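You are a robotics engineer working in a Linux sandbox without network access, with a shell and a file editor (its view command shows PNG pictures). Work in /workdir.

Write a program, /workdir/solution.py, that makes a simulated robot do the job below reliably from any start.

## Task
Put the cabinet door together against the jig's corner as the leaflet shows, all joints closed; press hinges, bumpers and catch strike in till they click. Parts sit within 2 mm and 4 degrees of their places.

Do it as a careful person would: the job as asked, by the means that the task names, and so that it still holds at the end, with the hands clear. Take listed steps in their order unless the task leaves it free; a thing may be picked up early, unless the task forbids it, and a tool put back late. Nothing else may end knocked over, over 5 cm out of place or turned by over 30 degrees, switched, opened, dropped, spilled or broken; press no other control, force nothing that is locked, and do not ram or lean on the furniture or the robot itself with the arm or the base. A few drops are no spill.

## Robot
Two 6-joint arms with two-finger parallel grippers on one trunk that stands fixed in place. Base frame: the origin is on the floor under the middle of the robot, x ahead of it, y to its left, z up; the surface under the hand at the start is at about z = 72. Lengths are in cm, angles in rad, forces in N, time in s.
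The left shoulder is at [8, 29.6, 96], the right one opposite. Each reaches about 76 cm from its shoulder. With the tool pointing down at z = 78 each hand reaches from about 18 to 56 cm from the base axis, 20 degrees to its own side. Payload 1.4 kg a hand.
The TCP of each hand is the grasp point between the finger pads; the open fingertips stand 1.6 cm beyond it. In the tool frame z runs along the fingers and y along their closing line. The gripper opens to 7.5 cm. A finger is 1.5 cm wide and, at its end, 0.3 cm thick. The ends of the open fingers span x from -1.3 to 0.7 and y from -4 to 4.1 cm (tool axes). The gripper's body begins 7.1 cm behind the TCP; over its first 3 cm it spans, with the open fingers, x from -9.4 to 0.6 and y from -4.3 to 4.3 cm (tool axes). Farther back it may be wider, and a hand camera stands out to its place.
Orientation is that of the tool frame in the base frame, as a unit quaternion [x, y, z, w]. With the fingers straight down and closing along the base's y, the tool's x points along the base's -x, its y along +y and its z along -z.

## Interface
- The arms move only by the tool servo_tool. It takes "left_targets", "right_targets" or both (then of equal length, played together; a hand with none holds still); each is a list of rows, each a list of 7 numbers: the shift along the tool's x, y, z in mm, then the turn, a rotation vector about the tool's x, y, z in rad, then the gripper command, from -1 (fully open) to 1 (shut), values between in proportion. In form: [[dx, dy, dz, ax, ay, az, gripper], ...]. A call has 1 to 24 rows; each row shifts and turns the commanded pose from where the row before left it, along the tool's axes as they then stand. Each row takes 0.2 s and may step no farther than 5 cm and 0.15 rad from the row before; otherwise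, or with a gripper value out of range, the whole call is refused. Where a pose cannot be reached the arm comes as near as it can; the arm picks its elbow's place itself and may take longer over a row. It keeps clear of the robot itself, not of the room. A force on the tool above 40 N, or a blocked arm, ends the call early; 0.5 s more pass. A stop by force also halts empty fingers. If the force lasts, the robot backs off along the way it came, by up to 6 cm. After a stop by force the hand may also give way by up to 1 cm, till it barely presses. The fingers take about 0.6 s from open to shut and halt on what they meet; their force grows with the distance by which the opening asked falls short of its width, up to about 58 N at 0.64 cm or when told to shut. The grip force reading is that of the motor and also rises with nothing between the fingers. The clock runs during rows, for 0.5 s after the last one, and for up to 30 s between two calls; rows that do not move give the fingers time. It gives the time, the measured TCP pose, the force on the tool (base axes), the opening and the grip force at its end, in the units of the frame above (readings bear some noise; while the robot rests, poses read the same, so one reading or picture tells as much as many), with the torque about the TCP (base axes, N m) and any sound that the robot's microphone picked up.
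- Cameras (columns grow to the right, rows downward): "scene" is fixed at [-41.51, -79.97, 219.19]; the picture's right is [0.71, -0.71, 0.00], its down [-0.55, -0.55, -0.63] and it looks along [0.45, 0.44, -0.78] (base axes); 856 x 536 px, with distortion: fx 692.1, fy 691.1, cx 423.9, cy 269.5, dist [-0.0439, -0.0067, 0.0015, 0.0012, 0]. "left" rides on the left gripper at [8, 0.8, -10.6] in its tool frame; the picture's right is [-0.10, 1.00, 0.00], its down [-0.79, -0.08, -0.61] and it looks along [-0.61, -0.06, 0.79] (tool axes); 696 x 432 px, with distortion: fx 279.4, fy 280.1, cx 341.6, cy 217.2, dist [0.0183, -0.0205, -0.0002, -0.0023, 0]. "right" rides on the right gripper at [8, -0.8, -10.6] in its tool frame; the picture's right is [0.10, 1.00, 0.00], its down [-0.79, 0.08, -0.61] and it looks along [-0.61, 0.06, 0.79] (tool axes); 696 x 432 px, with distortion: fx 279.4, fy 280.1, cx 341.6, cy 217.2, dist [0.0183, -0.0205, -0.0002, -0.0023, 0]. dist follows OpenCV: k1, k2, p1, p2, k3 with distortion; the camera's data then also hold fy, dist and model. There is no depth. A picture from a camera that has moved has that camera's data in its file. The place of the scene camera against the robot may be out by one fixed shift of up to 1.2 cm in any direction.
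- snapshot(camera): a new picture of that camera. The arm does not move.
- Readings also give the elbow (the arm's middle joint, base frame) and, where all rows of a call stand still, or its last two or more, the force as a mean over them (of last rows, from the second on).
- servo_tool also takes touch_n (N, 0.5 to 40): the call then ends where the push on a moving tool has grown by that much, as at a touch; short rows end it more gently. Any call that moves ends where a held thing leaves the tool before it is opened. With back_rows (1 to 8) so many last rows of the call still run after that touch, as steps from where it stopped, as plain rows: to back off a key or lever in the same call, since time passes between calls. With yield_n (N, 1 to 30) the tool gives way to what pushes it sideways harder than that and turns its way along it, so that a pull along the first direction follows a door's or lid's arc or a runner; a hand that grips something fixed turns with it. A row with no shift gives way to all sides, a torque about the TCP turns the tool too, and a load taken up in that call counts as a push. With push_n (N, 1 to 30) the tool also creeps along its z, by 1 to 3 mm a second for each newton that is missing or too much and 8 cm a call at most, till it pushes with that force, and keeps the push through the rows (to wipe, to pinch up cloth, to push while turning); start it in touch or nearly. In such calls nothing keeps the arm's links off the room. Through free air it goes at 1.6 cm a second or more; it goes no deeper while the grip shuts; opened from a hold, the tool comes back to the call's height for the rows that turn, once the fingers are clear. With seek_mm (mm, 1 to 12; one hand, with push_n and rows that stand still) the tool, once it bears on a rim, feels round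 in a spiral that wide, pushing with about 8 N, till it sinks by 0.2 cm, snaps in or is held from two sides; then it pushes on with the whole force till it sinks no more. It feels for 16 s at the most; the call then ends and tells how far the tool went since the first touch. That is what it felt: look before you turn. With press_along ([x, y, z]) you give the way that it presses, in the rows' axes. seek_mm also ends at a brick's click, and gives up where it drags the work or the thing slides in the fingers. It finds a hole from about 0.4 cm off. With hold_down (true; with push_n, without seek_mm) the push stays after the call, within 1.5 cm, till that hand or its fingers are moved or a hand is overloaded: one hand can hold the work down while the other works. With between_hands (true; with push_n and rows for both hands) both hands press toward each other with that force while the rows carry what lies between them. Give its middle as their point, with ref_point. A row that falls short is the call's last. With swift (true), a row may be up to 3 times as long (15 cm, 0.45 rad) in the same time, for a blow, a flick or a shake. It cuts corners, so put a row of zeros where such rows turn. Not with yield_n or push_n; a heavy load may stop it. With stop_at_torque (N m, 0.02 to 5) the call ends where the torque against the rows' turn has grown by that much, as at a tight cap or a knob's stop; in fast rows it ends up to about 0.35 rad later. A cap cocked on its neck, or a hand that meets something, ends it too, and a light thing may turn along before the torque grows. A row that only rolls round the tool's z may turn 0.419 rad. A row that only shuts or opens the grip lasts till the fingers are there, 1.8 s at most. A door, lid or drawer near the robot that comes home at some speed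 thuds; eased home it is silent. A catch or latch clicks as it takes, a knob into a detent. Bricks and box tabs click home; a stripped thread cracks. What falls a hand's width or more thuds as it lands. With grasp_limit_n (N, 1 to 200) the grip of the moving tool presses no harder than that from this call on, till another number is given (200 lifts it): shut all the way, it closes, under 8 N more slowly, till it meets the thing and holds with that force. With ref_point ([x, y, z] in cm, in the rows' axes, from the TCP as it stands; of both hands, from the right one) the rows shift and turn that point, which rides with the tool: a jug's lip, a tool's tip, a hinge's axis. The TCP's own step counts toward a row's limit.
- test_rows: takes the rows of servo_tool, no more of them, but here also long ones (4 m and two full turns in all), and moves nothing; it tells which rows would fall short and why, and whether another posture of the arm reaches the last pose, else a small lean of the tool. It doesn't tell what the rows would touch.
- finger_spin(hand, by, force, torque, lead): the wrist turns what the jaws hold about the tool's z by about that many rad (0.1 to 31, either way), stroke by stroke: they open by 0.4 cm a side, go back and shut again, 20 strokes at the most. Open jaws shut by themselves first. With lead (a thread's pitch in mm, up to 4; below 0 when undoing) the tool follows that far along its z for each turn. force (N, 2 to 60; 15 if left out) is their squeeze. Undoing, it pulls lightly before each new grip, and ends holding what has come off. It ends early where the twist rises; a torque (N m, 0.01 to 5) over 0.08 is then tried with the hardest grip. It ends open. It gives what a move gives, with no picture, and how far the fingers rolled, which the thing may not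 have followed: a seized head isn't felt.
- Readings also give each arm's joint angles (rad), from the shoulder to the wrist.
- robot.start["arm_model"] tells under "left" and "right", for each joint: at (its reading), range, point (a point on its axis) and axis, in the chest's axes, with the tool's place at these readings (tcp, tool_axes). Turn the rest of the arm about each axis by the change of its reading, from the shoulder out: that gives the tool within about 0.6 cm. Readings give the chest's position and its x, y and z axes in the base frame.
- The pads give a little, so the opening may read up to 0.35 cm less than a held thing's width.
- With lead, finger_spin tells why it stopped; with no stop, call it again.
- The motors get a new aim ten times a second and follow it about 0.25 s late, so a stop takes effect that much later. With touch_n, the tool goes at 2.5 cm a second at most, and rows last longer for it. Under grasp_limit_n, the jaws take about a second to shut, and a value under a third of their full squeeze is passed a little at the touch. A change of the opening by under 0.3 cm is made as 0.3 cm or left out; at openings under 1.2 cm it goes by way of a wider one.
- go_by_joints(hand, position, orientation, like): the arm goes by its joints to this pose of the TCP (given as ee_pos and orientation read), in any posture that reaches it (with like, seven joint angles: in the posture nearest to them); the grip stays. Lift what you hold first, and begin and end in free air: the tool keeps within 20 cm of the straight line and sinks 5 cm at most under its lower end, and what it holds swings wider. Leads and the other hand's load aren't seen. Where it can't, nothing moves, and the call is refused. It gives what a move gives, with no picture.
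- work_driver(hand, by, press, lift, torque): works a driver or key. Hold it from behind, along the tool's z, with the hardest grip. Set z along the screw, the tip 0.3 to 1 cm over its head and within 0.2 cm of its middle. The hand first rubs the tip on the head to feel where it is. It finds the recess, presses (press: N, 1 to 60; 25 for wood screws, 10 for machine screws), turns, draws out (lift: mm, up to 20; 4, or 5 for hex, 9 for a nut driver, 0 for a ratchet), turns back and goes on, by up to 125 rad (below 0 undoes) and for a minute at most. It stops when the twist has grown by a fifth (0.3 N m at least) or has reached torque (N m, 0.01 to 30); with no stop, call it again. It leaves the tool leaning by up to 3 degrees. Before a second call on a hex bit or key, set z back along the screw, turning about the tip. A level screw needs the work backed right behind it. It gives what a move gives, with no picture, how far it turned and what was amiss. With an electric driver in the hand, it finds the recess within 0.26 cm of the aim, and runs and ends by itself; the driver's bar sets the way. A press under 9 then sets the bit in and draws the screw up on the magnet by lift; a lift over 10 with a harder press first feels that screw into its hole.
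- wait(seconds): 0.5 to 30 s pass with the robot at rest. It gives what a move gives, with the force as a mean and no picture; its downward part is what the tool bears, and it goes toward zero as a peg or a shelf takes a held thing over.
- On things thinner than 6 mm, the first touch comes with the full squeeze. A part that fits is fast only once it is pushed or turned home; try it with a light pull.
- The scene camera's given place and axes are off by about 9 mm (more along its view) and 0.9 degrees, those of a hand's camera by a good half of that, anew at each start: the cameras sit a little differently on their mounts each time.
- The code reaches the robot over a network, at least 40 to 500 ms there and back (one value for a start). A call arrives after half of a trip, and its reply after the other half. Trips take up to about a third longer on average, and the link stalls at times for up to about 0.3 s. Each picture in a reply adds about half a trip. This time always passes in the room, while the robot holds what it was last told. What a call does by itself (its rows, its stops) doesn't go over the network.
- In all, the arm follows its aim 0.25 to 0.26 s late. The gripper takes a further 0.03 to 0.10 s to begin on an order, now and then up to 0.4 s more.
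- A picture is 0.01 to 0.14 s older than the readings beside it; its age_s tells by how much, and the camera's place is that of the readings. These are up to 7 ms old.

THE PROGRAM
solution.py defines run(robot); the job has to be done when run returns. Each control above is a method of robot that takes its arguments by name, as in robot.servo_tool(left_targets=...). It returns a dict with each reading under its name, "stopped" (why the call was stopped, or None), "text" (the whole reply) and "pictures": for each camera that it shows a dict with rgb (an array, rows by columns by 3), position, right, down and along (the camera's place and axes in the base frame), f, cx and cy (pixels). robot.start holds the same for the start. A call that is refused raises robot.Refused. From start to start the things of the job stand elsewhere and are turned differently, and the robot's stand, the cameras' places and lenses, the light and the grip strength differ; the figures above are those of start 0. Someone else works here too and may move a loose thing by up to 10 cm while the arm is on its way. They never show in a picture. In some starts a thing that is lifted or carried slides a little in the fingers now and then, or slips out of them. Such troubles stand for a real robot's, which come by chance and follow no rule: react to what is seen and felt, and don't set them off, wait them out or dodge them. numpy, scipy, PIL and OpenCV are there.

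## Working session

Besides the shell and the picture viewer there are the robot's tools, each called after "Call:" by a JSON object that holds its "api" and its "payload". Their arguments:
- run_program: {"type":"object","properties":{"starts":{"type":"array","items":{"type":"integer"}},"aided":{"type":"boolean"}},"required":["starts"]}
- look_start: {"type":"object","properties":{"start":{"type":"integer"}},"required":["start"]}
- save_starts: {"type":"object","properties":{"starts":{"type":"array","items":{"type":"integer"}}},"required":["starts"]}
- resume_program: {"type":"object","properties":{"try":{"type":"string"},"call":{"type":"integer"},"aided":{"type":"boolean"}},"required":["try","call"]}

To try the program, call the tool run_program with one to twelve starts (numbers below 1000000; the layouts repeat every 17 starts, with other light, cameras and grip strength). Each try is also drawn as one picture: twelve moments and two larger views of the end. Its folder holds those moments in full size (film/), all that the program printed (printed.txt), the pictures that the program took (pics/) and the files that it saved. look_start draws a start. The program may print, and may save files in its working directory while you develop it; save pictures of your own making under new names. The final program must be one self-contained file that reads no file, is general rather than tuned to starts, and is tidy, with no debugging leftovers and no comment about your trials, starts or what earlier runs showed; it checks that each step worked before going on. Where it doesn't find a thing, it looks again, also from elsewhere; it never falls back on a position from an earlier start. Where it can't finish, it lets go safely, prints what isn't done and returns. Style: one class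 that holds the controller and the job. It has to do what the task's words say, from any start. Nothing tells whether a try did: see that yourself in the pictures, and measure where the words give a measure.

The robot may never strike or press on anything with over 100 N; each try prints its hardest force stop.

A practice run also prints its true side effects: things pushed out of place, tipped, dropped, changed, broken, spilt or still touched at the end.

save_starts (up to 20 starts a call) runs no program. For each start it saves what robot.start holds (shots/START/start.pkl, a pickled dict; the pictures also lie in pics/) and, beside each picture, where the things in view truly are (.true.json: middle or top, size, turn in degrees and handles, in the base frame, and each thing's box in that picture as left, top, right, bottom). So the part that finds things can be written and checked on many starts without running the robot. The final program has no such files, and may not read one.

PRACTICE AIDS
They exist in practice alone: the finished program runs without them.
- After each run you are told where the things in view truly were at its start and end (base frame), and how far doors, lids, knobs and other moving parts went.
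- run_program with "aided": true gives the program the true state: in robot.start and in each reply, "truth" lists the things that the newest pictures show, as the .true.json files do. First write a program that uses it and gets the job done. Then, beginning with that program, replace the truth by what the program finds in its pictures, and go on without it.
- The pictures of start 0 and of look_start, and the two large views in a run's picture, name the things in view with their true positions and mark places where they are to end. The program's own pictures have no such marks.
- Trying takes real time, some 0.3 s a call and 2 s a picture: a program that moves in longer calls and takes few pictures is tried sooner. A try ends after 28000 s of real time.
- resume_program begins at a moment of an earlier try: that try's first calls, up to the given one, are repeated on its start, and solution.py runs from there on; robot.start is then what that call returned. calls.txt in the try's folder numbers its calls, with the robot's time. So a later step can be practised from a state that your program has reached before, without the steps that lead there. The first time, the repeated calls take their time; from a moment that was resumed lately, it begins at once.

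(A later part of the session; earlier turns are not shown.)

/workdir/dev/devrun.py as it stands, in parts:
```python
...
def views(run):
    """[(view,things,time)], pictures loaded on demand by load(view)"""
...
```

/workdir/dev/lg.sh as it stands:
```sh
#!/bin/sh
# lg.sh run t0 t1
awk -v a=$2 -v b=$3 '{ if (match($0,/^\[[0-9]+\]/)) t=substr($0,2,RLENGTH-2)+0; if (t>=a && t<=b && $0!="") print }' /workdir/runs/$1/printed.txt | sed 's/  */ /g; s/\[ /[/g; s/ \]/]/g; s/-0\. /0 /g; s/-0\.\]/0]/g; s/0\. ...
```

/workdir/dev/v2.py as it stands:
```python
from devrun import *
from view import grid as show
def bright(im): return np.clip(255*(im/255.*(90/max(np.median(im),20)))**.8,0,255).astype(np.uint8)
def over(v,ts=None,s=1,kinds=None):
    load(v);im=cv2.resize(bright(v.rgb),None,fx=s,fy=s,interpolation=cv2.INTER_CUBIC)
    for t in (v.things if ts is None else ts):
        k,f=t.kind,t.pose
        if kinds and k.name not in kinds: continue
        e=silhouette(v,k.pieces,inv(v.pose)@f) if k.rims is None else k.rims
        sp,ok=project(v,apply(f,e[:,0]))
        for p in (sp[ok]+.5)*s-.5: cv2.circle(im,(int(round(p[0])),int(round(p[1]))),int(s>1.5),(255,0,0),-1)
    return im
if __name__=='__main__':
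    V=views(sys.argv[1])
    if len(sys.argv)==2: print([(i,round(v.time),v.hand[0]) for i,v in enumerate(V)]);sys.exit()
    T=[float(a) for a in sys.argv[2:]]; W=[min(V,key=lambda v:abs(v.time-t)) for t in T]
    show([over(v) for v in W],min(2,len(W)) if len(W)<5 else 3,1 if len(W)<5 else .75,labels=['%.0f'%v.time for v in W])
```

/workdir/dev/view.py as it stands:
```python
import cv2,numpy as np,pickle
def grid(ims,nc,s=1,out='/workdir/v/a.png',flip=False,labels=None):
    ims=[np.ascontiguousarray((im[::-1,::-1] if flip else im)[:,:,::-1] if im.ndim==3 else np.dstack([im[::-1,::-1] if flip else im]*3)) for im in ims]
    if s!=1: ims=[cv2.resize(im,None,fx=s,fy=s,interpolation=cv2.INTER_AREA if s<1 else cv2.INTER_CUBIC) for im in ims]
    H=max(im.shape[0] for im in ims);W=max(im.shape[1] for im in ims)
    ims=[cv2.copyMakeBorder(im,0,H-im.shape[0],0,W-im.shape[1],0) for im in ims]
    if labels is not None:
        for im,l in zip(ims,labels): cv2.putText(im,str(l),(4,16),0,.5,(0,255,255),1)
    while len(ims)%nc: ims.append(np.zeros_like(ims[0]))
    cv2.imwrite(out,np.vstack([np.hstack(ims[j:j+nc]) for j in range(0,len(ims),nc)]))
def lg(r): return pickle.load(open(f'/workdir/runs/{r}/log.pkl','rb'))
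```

View /workdir/v/a.png

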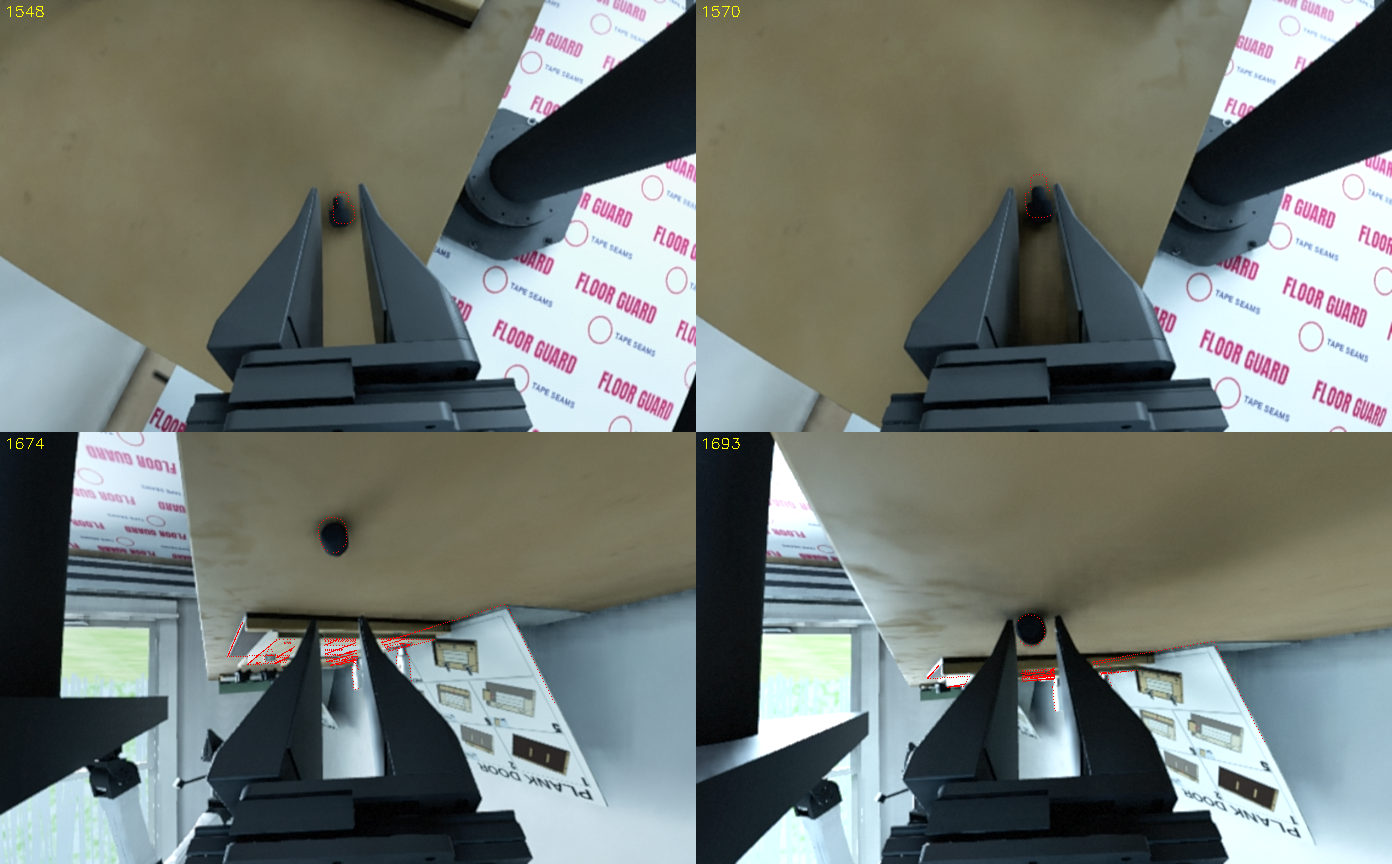

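```bash
cd /workdir; dev/lg.sh 037_start36 202 330 230 | grep -v "find .* 0\.[0-4]" | head -24; echo ...; dev/lg.sh 037_start36 990 1080 230 | grep -v "find .* 0\.[0-4]"; echo ...; dev/lg.sh 037_start36 2380 2620 200 | grep -v "find .* 0\.[0-4]" | head -50
```

```text
[202] plan bumper r 27.6 = 2.1+0.0+1.2+24.3 stage [-16.5 -55. 0.1] 0.0 z [0.08 0.1 -0.99] [0 -0.13 -0.99] cam -0.1 -0.1 w 1.4 1.9 
[215] fit bumper 1.05 [0.17 -0.06 0 0 0 -0.04] [-6.64 -27.45 0.66]
[225] ground 0.04731752877030759
[227] fit bumper 1.01 [-0.12 0.07 0 0 0 -0.02] [-6.76 -27.38 0.71]
[235] closed 1.3 [-0.04 -0.05 -0.06 0 0.01 0.]
[238] fit bumper 0.71 [0.08 0.07 0.1 -0.01 0.01 0.] [-6.86 -27.43 4.43]
[238] in hand True 1.3 [1.1 -0.01 -0.03]
[247] fit bumper 0.15 [0 -0.03 0.02 0.01 0 0.] [-16.54 -55.11 3.06]
[247] in hand False 1.3 [1.1 -0.01 -0.03]
[251] put 0.28 [-0.11 -0.04 0.28 0 0.01 0.]
[256] plan catch strike l 14.6 = 1.8+0.3+1.2+11.3 stage [-4. 22.5 0.2] 1.0 z [0.53 0.3 -0.79] [0.3 -0.53 -0.79] cam 0.6 0.6 w 1.8 1.9 
[276] fit catch strike 0.0 [-0.13 0 0 0 0 0.] [-2.56 -16.24 0.79]
[297] find catch strike 1.08 [-2.45 -16.21 0.96] [0 0 1.]
[297] plan catch strike l 14.4 = 1.6+0.3+1.2+11.3 stage [-4. 22.5 0.2] 1.0 z [0.52 0.32 -0.79] [0.3 -0.53 -0.79] cam 0.6 0.6 w 1.8 1.9 
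[323] fit catch strike 0.0 [-0.07 -0.05 0 0 0 0.] [-2.52 -16.26 0.96]
...
[1000] find catch strike 1.07 [-2.43 -16.19 0.91] [0 0 1.]
[1000] FAILED no hand gets the catch strike to its place
[1024] find catch strike 1.08 [-2.45 -16.19 0.95] [0 0 1.]
[1024] plan catch strike l 14.6 = 1.6+0.4+1.2+11.3 stage [-4. 22.5 0.2] 1.0 z [-0.01 -0.38 -0.92] [0.19 -0.33 -0.92] cam 0.4 0.4 w 1.8 1.1 
[1042] fit catch strike 1.19 [0 0.1 0 0 0 0.] [-2.45 -16.08 0.95]
[1056] closed 1.63 [0.08 -0.03 0.08 0 0 0.]
[1060] fit catch strike 1.09 [-0.02 -0.17 -0.03 0 0 0] [-2.43 -16.28 4.78]
[1060] in hand True 1.63 [-0.67 0.01 1.4]
[1066] fit catch strike 1.04 [-0.01 0 0 0 0 0] [-4.17 22.56 3.21]
[1066] in hand True 1.63 [-0.66 0.02 1.4]
[1073] put 0.11 [0.26 0.07 0.11 0 -0.01 0]
CHECKPOINT clear call 429 t 1079.3
 cpu 186 rss 339
[1079] plan hinge stile l 3.0 = 1.1+0.8+1.2+0.0 GOAL [-7.5 -14.6 1.6] 1.0 z [0.13 0 -0.99] [0 -0.13 -0.99] cam -0.1 -0.1 w 5.5 1.1 
...
[2380] plan catch strike l 3.3 = 1.3+0.5+1.4+0.0 GOAL [-21.2 -14. 2.3] 1.0 z [-0.03 0.13 -0.99] [-0.11 -0.07 -0.99] cam 0.1 0.1 w 1.8 1.1 
[2395] fit catch strike 1.0 [0 -0.13 0 0 0 0.] [-3.73 22.45 0.2]
[2404] closed 1.63 [-0.09 0.04 -0.01 0 0 0.01]
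[2408] fit catch strike 0.57 [0.03 -0.16 0.08 0 0 0] [-3.89 22.36 4.01]
[2408] in hand True 1.63 [-0.44 0.01 1.49]
[2415] fit catch strike 0.67 [-0.25 -0.14 -0.15 0 0 0.] [-21.39 -14.2 4.95]
[2415] in hand True 1.63 [-0.16 0.01 1.63]
[2420] fit catch stile 0.29 [-0.23 -0.13 -0.07 0 0.01 0.01] [-20.48 -14.13 0.88]
[2420] fit catch strike 0.84 [-0.08 -0.04 0 0 0 0.] [-22.19 -14.61 2.7]
[2420] at [-1.13 -0.05 0.] way [0.87 0.5 0.] turn [-0.05 0.49 0.33]
[2426] touched 0 [-0.47 -0.15 0.05]
[2430] swept [0.1 -0.11 0.01]
[2433] swept [0.38 -0.08 0.]
[2434] fit catch stile 0.32 [-0.24 0 -0.06 0 0 0.02] [-20.49 -14. 0.89]
[2434] at [0.38 -0.08 0.] way [0.87 0.5 0.] turn [-0.43 0.54 0.13]
[2440] touched 0 [-0.26 0.04 0.02]
[2444] swept [0.04 0.01 0.02]
[2447] swept [0.39 0.12 0.02]
[2448] fit catch stile 0.3 [-0.24 0.04 -0.04 -0.01 0 0.01] [-20.49 -13.96 0.91]
[2448] at [0.4 0.12 0.01] way [0.87 0.5 0.] turn [-0.26 0.85 0.15]
[2454] touched 0.12 [-0.13 0.08 0.02]
[2458] swept [0 0.12 0.]
[2461] swept [0.46 0.14 0.]
[2462] fit catch stile 0.29 [-0.2 0.03 -0.05 0 0 0.01] [-20.45 -13.97 0.9]
[2462] at [0.46 0.14 0.] way [0.87 0.5 0.] turn [-0.34 0.72 0.16]
[2467] touched -0.12 [-0.19 -0.15 0.03]
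[2472] swept [-0.01 -0.13 0.02]
[2475] swept [0.56 -0.12 0.02]
[2476] fit catch stile 0.29 [-0.22 0.04 -0.02 -0.01 0 0.01] [-20.47 -13.96 0.93]
[2476] at [0.57 -0.11 0.02] way [0.87 0.5 0.] turn [-0.14 0.52 0.29]
[2481] touched 0 [-0.22 -0.06 0.02]
[2486] swept [0.07 0 -0.01]
[2489] swept [0.46 -0.04 -0.01]
[2490] fit catch stile 0.25 [-0.19 -0.04 -0.06 0 0 0.01] [-20.44 -14.04 0.89]
[2490] at [0.46 -0.04 -0.01] way [0.87 0.5 0.] turn [-0.24 0.57 0.12]
[2495] touched 0.22 [-0.17 0.19 0.03]
[2499] swept [0.02 0.27 0.01]
[2502] swept [0.58 0.18 0.03]
[2504] fit catch stile 0.28 [-0.18 -0.06 -0.02 0 0 0.01] [-20.43 -14.06 0.93]
[2504] at [0.58 0.18 0.03] way [0.87 0.5 0.] turn [-0.25 0.45 0.18]
[2509] touched -0.22 [-0.31 -0.36 -0.03]
[2513] swept [0.07 -0.29 0.01]
[2516] swept [0.65 -0.36 0.]
[2517] fit catch stile 0.27 [-0.14 -0.09 -0.05 0 0 0.01] [-20.39 -14.09 0.9]
[2517] at [0.66 -0.36 0.] way [0.87 0.5 0.] turn [-0.25 0.13 0.24]
[2523] touched 0.06 [-0.28 0.13 0.03]
[2527] swept [0.19 0.19 0]
[2530] swept [0.55 0.21 -0.02]
[2531] fit catch stile 0.26 [-0.14 -0.05 -0.07 0 0 0.01] [-20.39 -14.05 0.88]
[2531] at [0.56 0.21 -0.02] way [0.87 0.5 0.] turn [-0.23 0.21 0.04]
```

```bash
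cd /workdir; dev/lg.sh 037_start39 250 415 230 | grep -v "find .* 0\.[0-4]"; echo; dev/lg.sh 037_start45 389 574 230 | grep -v "find .* 0\.[0-4]"
```

```text
[268] fit bumper 0.85 [0.09 -0.03 0 0 0 0.02] [-6.27 -17.15 0.77]
[278] ground -0.09927361001128121
[279] fit bumper 0.0 [-0.22 0.41 0 0 0 -0.07] [-6.49 -16.73 0.67]
[285] closed 0.0 [-0.07 -0.02 -0.07 0 0 0.]
[286] FAILED the fingers missed the bumper
[345] find bumper 1.07 [-4.64 -8.59 0.69] [0.62 0.78 0.]
[345] plan bumper l 33.3 = 1.9+0.0+2.1+29.3 stage [-21.5 22.5 0.1] 0.0 z [0.08 0.1 -0.99] [-0.13 0 -0.99] cam 0.1 0.1 w 1.4 1.9 
[370] fit bumper 0.99 [0.16 0.08 0 0 0 0.02] [-4.48 -8.51 0.69]
[380] ground -0.10828102331914247
[381] fit bumper 0.37 [0.01 0.07 0 0 0 0.01] [-4.47 -8.44 0.59]
[387] closed 1.27 [-0.02 0.12 -0.05 0 0 0.]
[390] fit bumper 0.27 [-0.12 -0.15 0.08 0.02 -0.01 0] [-4.56 -8.59 4.53]
[390] in hand False 1.27 [1.35 0 0.5]
[398] fit bumper 0.17 [0.28 -0.01 0.14 0 0 0] [-21.17 22.34 3.07]
[398] in hand False 1.27 [1.35 0 0.5]
[409] put -0.18 [-0.24 -0.17 -0.19 -0.01 0.01 0]
CHECKPOINT clear call 215 t 414.5
 cpu 87 rss 300
[414] plan hinge stile l 2.9 = 1.1+0.7+1.1+0.0 GOAL [-7.5 -14.6 1.6] 1.0 z [0 0 -1.] [0 0 -1.] cam -0.0 -0.0 w 5.5 1.1 

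[389] plan bumper l 45.5 = 6.3+6.0+3.5+29.7 stage [-16.5 -47.5 0.1] 0.0 z [0.26 -0.03 -0.97] [0 0 -1.] cam -0.3 -0.0 w 2.0 1.1 SKEW 20
[419] fit bumper 1.04 [0.03 -0.05 0 0 0 -0.07] [-1.12 -13.33 0.71]
[429] ground -0.007508316243670876
[430] fit bumper 0.54 [0.07 0.24 0 0 0 -0.2] [-1.05 -13.09 0.71]
[442] STOPPED stopped in row 1 (left hand): the force on the tool passed its limit at 40 N (the readings are from after the stop); the commanded pose is now the measured one []
[443] closed 1.54 [0.14 0.71 0.73 0.04 0 0.01]
[447] fit bumper 0.0 [-0.22 0.1 -0.27 0 0.01 0.] [-0.98 -12.13 3.16]
[447] in hand False 0.0 [1.86 -0.36 0.1]
[447] FAILED the bumper has slipped out
[462] find bumper 0.96 [-1.09 -12.75 0.66] [0.42 0.91 0.]
[462] plan bumper l 45.5 = 6.3+6.0+3.5+29.7 stage [-16.5 -47.5 0.1] 0.0 z [0.26 -0.02 -0.97] [0 0 -1.] cam -0.3 -0.0 w 2.0 1.1 SKEW 20
[488] fit bumper 1.04 [-0.01 0.01 0 0 0 0.08] [-1.09 -12.74 0.66]
[499] ground -0.021273813011489118
[500] fit bumper 0.34 [0.15 0.18 0 0 0 -0.22] [-0.95 -12.56 0.64]
[506] closed 2.03 [0.1 0.06 0.05 0 -0.01 0.]
[510] fit bumper 0.65 [-0.07 0.01 -0.08 0 0 0.] [-0.85 -12.41 4.39]
[510] in hand True 2.03 [1.51 -0.3 0.11]
[516] fit bumper 0.21 [0.06 -0.01 0.04 0 0 0.] [-16.23 -47.31 3.08]
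[516] in hand False 2.03 [1.51 -0.3 0.11]
[524] put -0.02 [0 0.03 -0.02 0 0 0.]
[528] plan catch strike l 15.3 = 1.2+0.5+1.5+12.0 stage [-1.5 -35. 0.2] 1.0 z [-0.06 -0.25 -0.97] [0.22 0.13 -0.97] cam 0.3 0.3 w 1.8 1.1 
[540] fit catch strike 1.0 [0.04 0.22 0 0 0 0.] [-5.69 -7.39 0.83]
[548] closed 1.65 [0.25 0.03 -0.05 0 -0.01 0]
[551] fit catch strike 1.15 [-0.05 -0.22 -0.08 0 0 0] [-5.42 -7.63 4.77]
[551] in hand True 1.65 [0.16 0.01 1.69]
[564] fit catch strike 0.8 [-0.14 -0.07 0.05 0 0 0.] [-1.6 -35.13 3.26]
[564] in hand True 1.65 [0 0.01 1.64]
[568] put -0.0 [0.16 -0.14 0 0 -0.01 0]
CHECKPOINT clear call 260 t 573.6
 cpu 119 rss 410
[574] plan hinge stile l 4.0 = 2.1+0.7+1.1+0.0 GOAL [-7.5 -14.6 1.6] 1.0 z [0 0 -1.] [0 0 -1.] cam -0.0 -0.0 w 5.5 1.1 
```

```bash
cd /workdir/dev; cat > v3.py <<'E'
from v2 import *
# crops round the fingertips: run times...
V=views(sys.argv[1]);T=[float(a) for a in sys.argv[2:]]; W=[min(V,key=lambda v:abs(v.time-t)) for t in T]
ims=[]
for v in W:
    im=over(v,s=3)[3*90:3*250,3*260:3*430].copy();cv2.putText(im,'%.0f'%v.time,(5,20),0,.7,(255,255,0),2);ims.append(im)
n=3
while len(ims)%n: ims.append(ims[0]*0)
cv2.imwrite('/workdir/v/a.png',np.vstack([np.hstack(ims[i:i+n]) for i in range(0,len(ims),n)])[:,:,::-1])
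E
python3 v3.py 037_start36 2395 2408 2415 2420 2434 2531; cp ../v/a.png ../v/b.png; python3 v2.py 037_start36 2415 2420 2531 276
```

```text
(no output)
```

View /workdir/v/b.png

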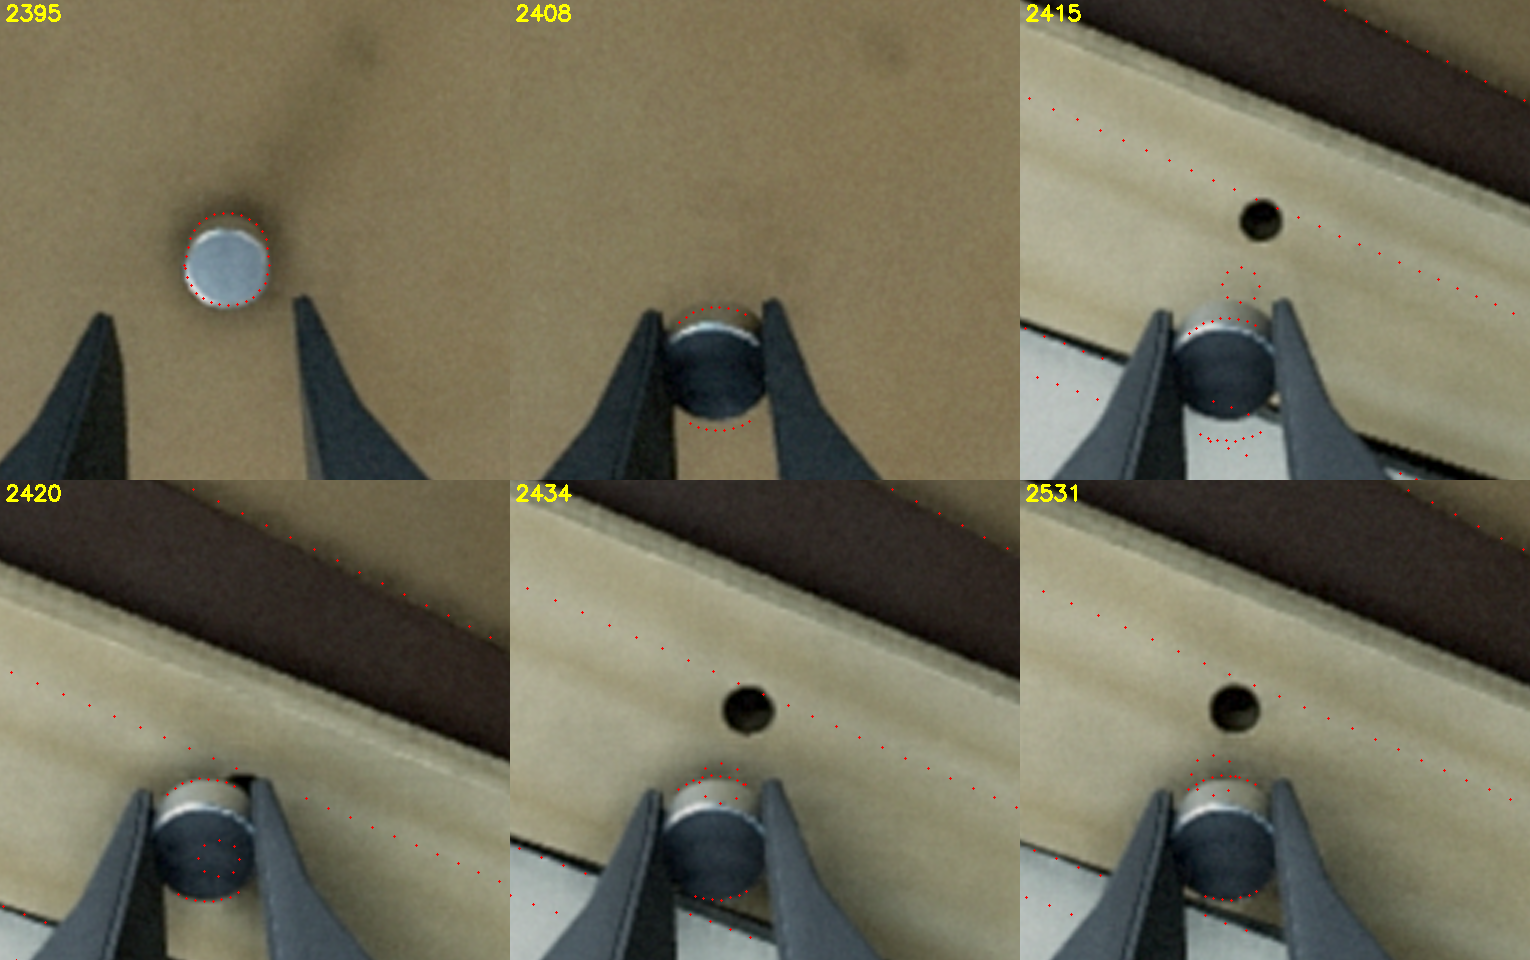

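View /workdir/v/a.png

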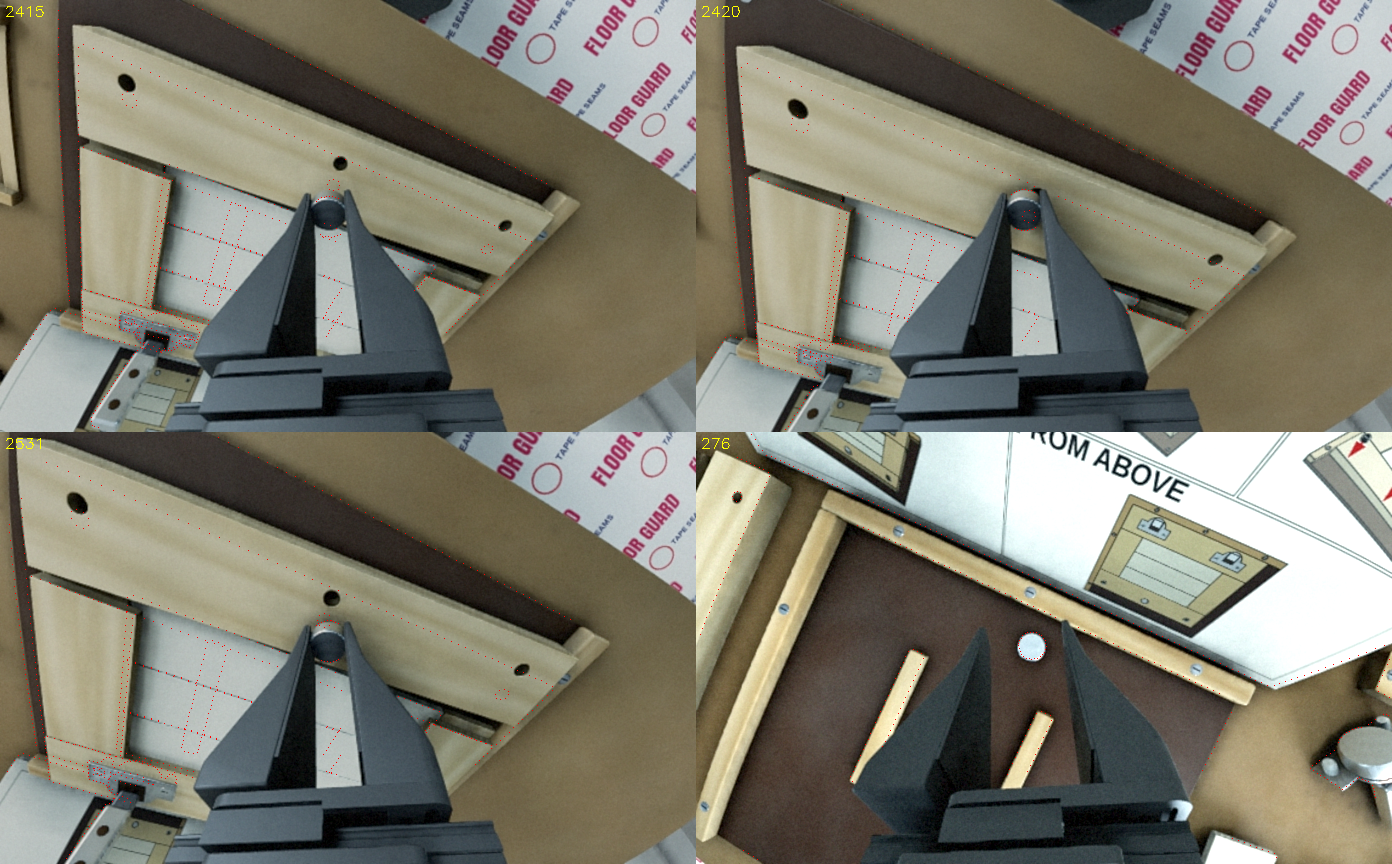

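```bash
cd /workdir/dev; ./lg.sh 037_start36 1994 2380 200 | grep -v "find .* 0\.[0-4]" | grep -v "fit hinge [01]\|in hand"; python3 v2.py 037_start36 2104 2215 2229 2340 2352 2365
```

```text
[1994] plan catch stile l 3.9 = 1.1+1.6+1.1+0.0 GOAL [-21.8 -14.5 1.] 1.0 z [0 0 -1.] [0 0 -1.] cam -0.0 -0.0 w 5.5 1.9 
[2006] fit catch stile 0.95 [-0.09 0.05 0 0 0 0.01] [-13.32 8.83 0.35]
[2015] closed 5.43 [-0.01 -0.02 -0.01 0 0 0.]
[2019] fit catch stile 0.88 [0.04 0 0.08 0 0 0.] [-13.15 8.8 3.98]
[2025] fit catch stile 0.89 [-0.01 -0.03 0 0 0 0] [-21.98 -14.61 3.66]
[2031] put -0.03 [-0.02 -0.01 -0.04 0 0 0.]
[2038] anchor 0.82 [0.1 0.02 0.02 -0.24 -0.03 -0.02]
[2038] fit catch stile 0.94 [-0.12 -0.07 0 0 0 0] [-21.88 -14.6 0.95]
[2038] push catch stile [0 1. 0.] right cost 4.9 tool [-0.07 0.25 -0.97] [-0.97 -0.26 0] aside 0 travel 0.60
[2064] pushed [0.25 0.02 0.15 0 0 -0.01]
[2070] anchor 0.94 [-0.02 -0.04 0.22 -0.43 0.63 -0.07]
[2070] fit catch stile 0.94 [0.11 0.1 0 0 0 0.] [-21.77 -13.9 0.95]
[2070] push catch stile [1. 0 0.] right cost 5.1 tool [0.25 -0.07 -0.97] [-0.26 -0.97 0] aside 0 travel 1.52
[2085] pushed [0.09 -0.38 0.25 0 0 0.]
[2091] anchor 0.67 [-0.29 -0.16 0.23 -0.4 -0.13 -0.29]
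[2091] fit catch stile 0.28 [-0.34 0.3 0 0 0 0.04] [-20.59 -13.6 0.95]
[2103] anchor 0.96 [0.12 0.1 0.04 -0.28 0.43 -0.11]
[2103] anchor 0.95 [0.13 0.04 0.14 -0.14 0.62 0.13]
[2103] fit catch stile 0.93 [0.04 -0.07 0 0 0 0] [-20.21 -13.97 0.95]
[2103] SEATED catch stile [0.04 0.03 0 0 0 -0.07]
CHECKPOINT b7 call 1020 t 2105.6
 cpu 278 rss 339
[2106] plan hinge r 41.5 = 3.9+1.8+5.1+30.8 stage [-16.5 12.5 1.3] -0.3 z [0.58 0.09 -0.81] [0.3 0.53 -0.79] cam -0.6 -0.6 w 1.7 1.9 
[2106] plan hinge r 24.6 = 3.8+2.2+4.5+14.1 stage [-24. 7.5 0.6] 1.0 z [0.35 0.62 -0.7] [0.43 0.75 -0.5] cam 0.7 -0.9 w 1.7 1.9 
[2106] plan hinge r 24.6 = 3.8+2.2+4.5+14.1 stage [-24. 7.5 0.6] 1.0 z [0.35 0.62 -0.7] [0.43 0.75 -0.5] cam 0.7 -0.9 w 1.7 1.9 
[2141] closed 1.74 [0.01 0.09 0.12 0.01 0 0]
[2168] put -0.08 [0.14 0.37 -0.05 0.02 -0.01 0]
[2173] plan hinge l 7.0 = 3.4+1.5+2.1+0.0 GOAL [-2.2 -6. 1.9] 1.0 z [-0.13 -0.22 -0.97] [0.26 0 -0.97] cam -0.3 -0.3 w 1.7 1.9 
[2208] closed 1.72 [0 -0.03 -0.07 0 0 0.02]
[2231] fit hinge stile 0.94 [0.08 0.1 -0.05 0 0 0.] [-2.67 -13.9 0.9]
[2231] at [-0.8 -0.13 0.] way [0.97 0.26 0.] turn [0 -0.35 -0.19]
[2236] touched 0 [-0.23 0.02 0.08]
[2241] swept [0.07 0.05 -0.76]
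[2243] press 6 [-0.01 -0.04 -0.02] [-3.5, 0.1, 7.5]
[2244] press 12 [0.02 0 -0.05] [3.8, -1.5, 12.6]
[2246] press 17 [0.04 0.03 -0.1] [-0.6, 1.0, 16.2]
[2247] HEARD heard: snap []
[2247] press 22 [0.03 0 -0.12] [0.3, -0.1, 21.3]
CHECKPOINT h1 call 1096 t 2254.5
 cpu 296 rss 339
[2254] plan hinge r 23.3 = 5.3+1.0+2.2+14.8 stage [-4. -40 0.6] 1.0 z [0.68 0.11 -0.72] [0 0.87 -0.5] cam -0.7 0.9 w 1.7 1.9 
[2287] closed 1.72 [0.08 0.11 0.01 0 0 0.01]
[2311] put 0.37 [0.48 0.02 0.38 0.01 -0.01 0]
[2316] plan hinge r 7.2 = 2.8+1.5+2.9+0.0 GOAL [-2.2 -22. 1.9] 1.0 z [0 -0.38 -0.92] [0.38 0 -0.92] cam -0.4 -0.4 w 1.7 1.9 
[2336] closed 1.72 [-0.09 -0.01 -0.1 0 0 0.]
[2356] fit hinge stile 0.92 [0.26 0.02 -0.11 0 0.01 0] [-2.49 -13.98 0.84]
[2356] at [-1.07 0.01 0] way [0.97 0.26 0.] turn [0.41 -0.89 0.06]
[2364] touched 0 [-0.63 0.08 0.01]
[2368] swept [0.05 0.01 -0.85]
[2370] press 6 [0.07 0.05 -0.02] [4.7, 3.5, 7.0]
[2371] press 12 [0.12 0.04 -0.09] [-1.4, -0.7, 11.0]
[2373] HEARD heard: snap []
[2373] press 17 [0.11 0.02 -0.22] [-3.0, -0.7, 15.9]
CHECKPOINT h2 call 1164 t 2379.6
 cpu 306 rss 339
[2380] plan catch strike l 3.3 = 1.3+0.5+1.4+0.0 GOAL [-21.2 -14. 2.3] 1.0 z [-0.03 0.13 -0.99] [-0.11 -0.07 -0.99] cam 0.1 0.1 w 1.8 1.1 
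```

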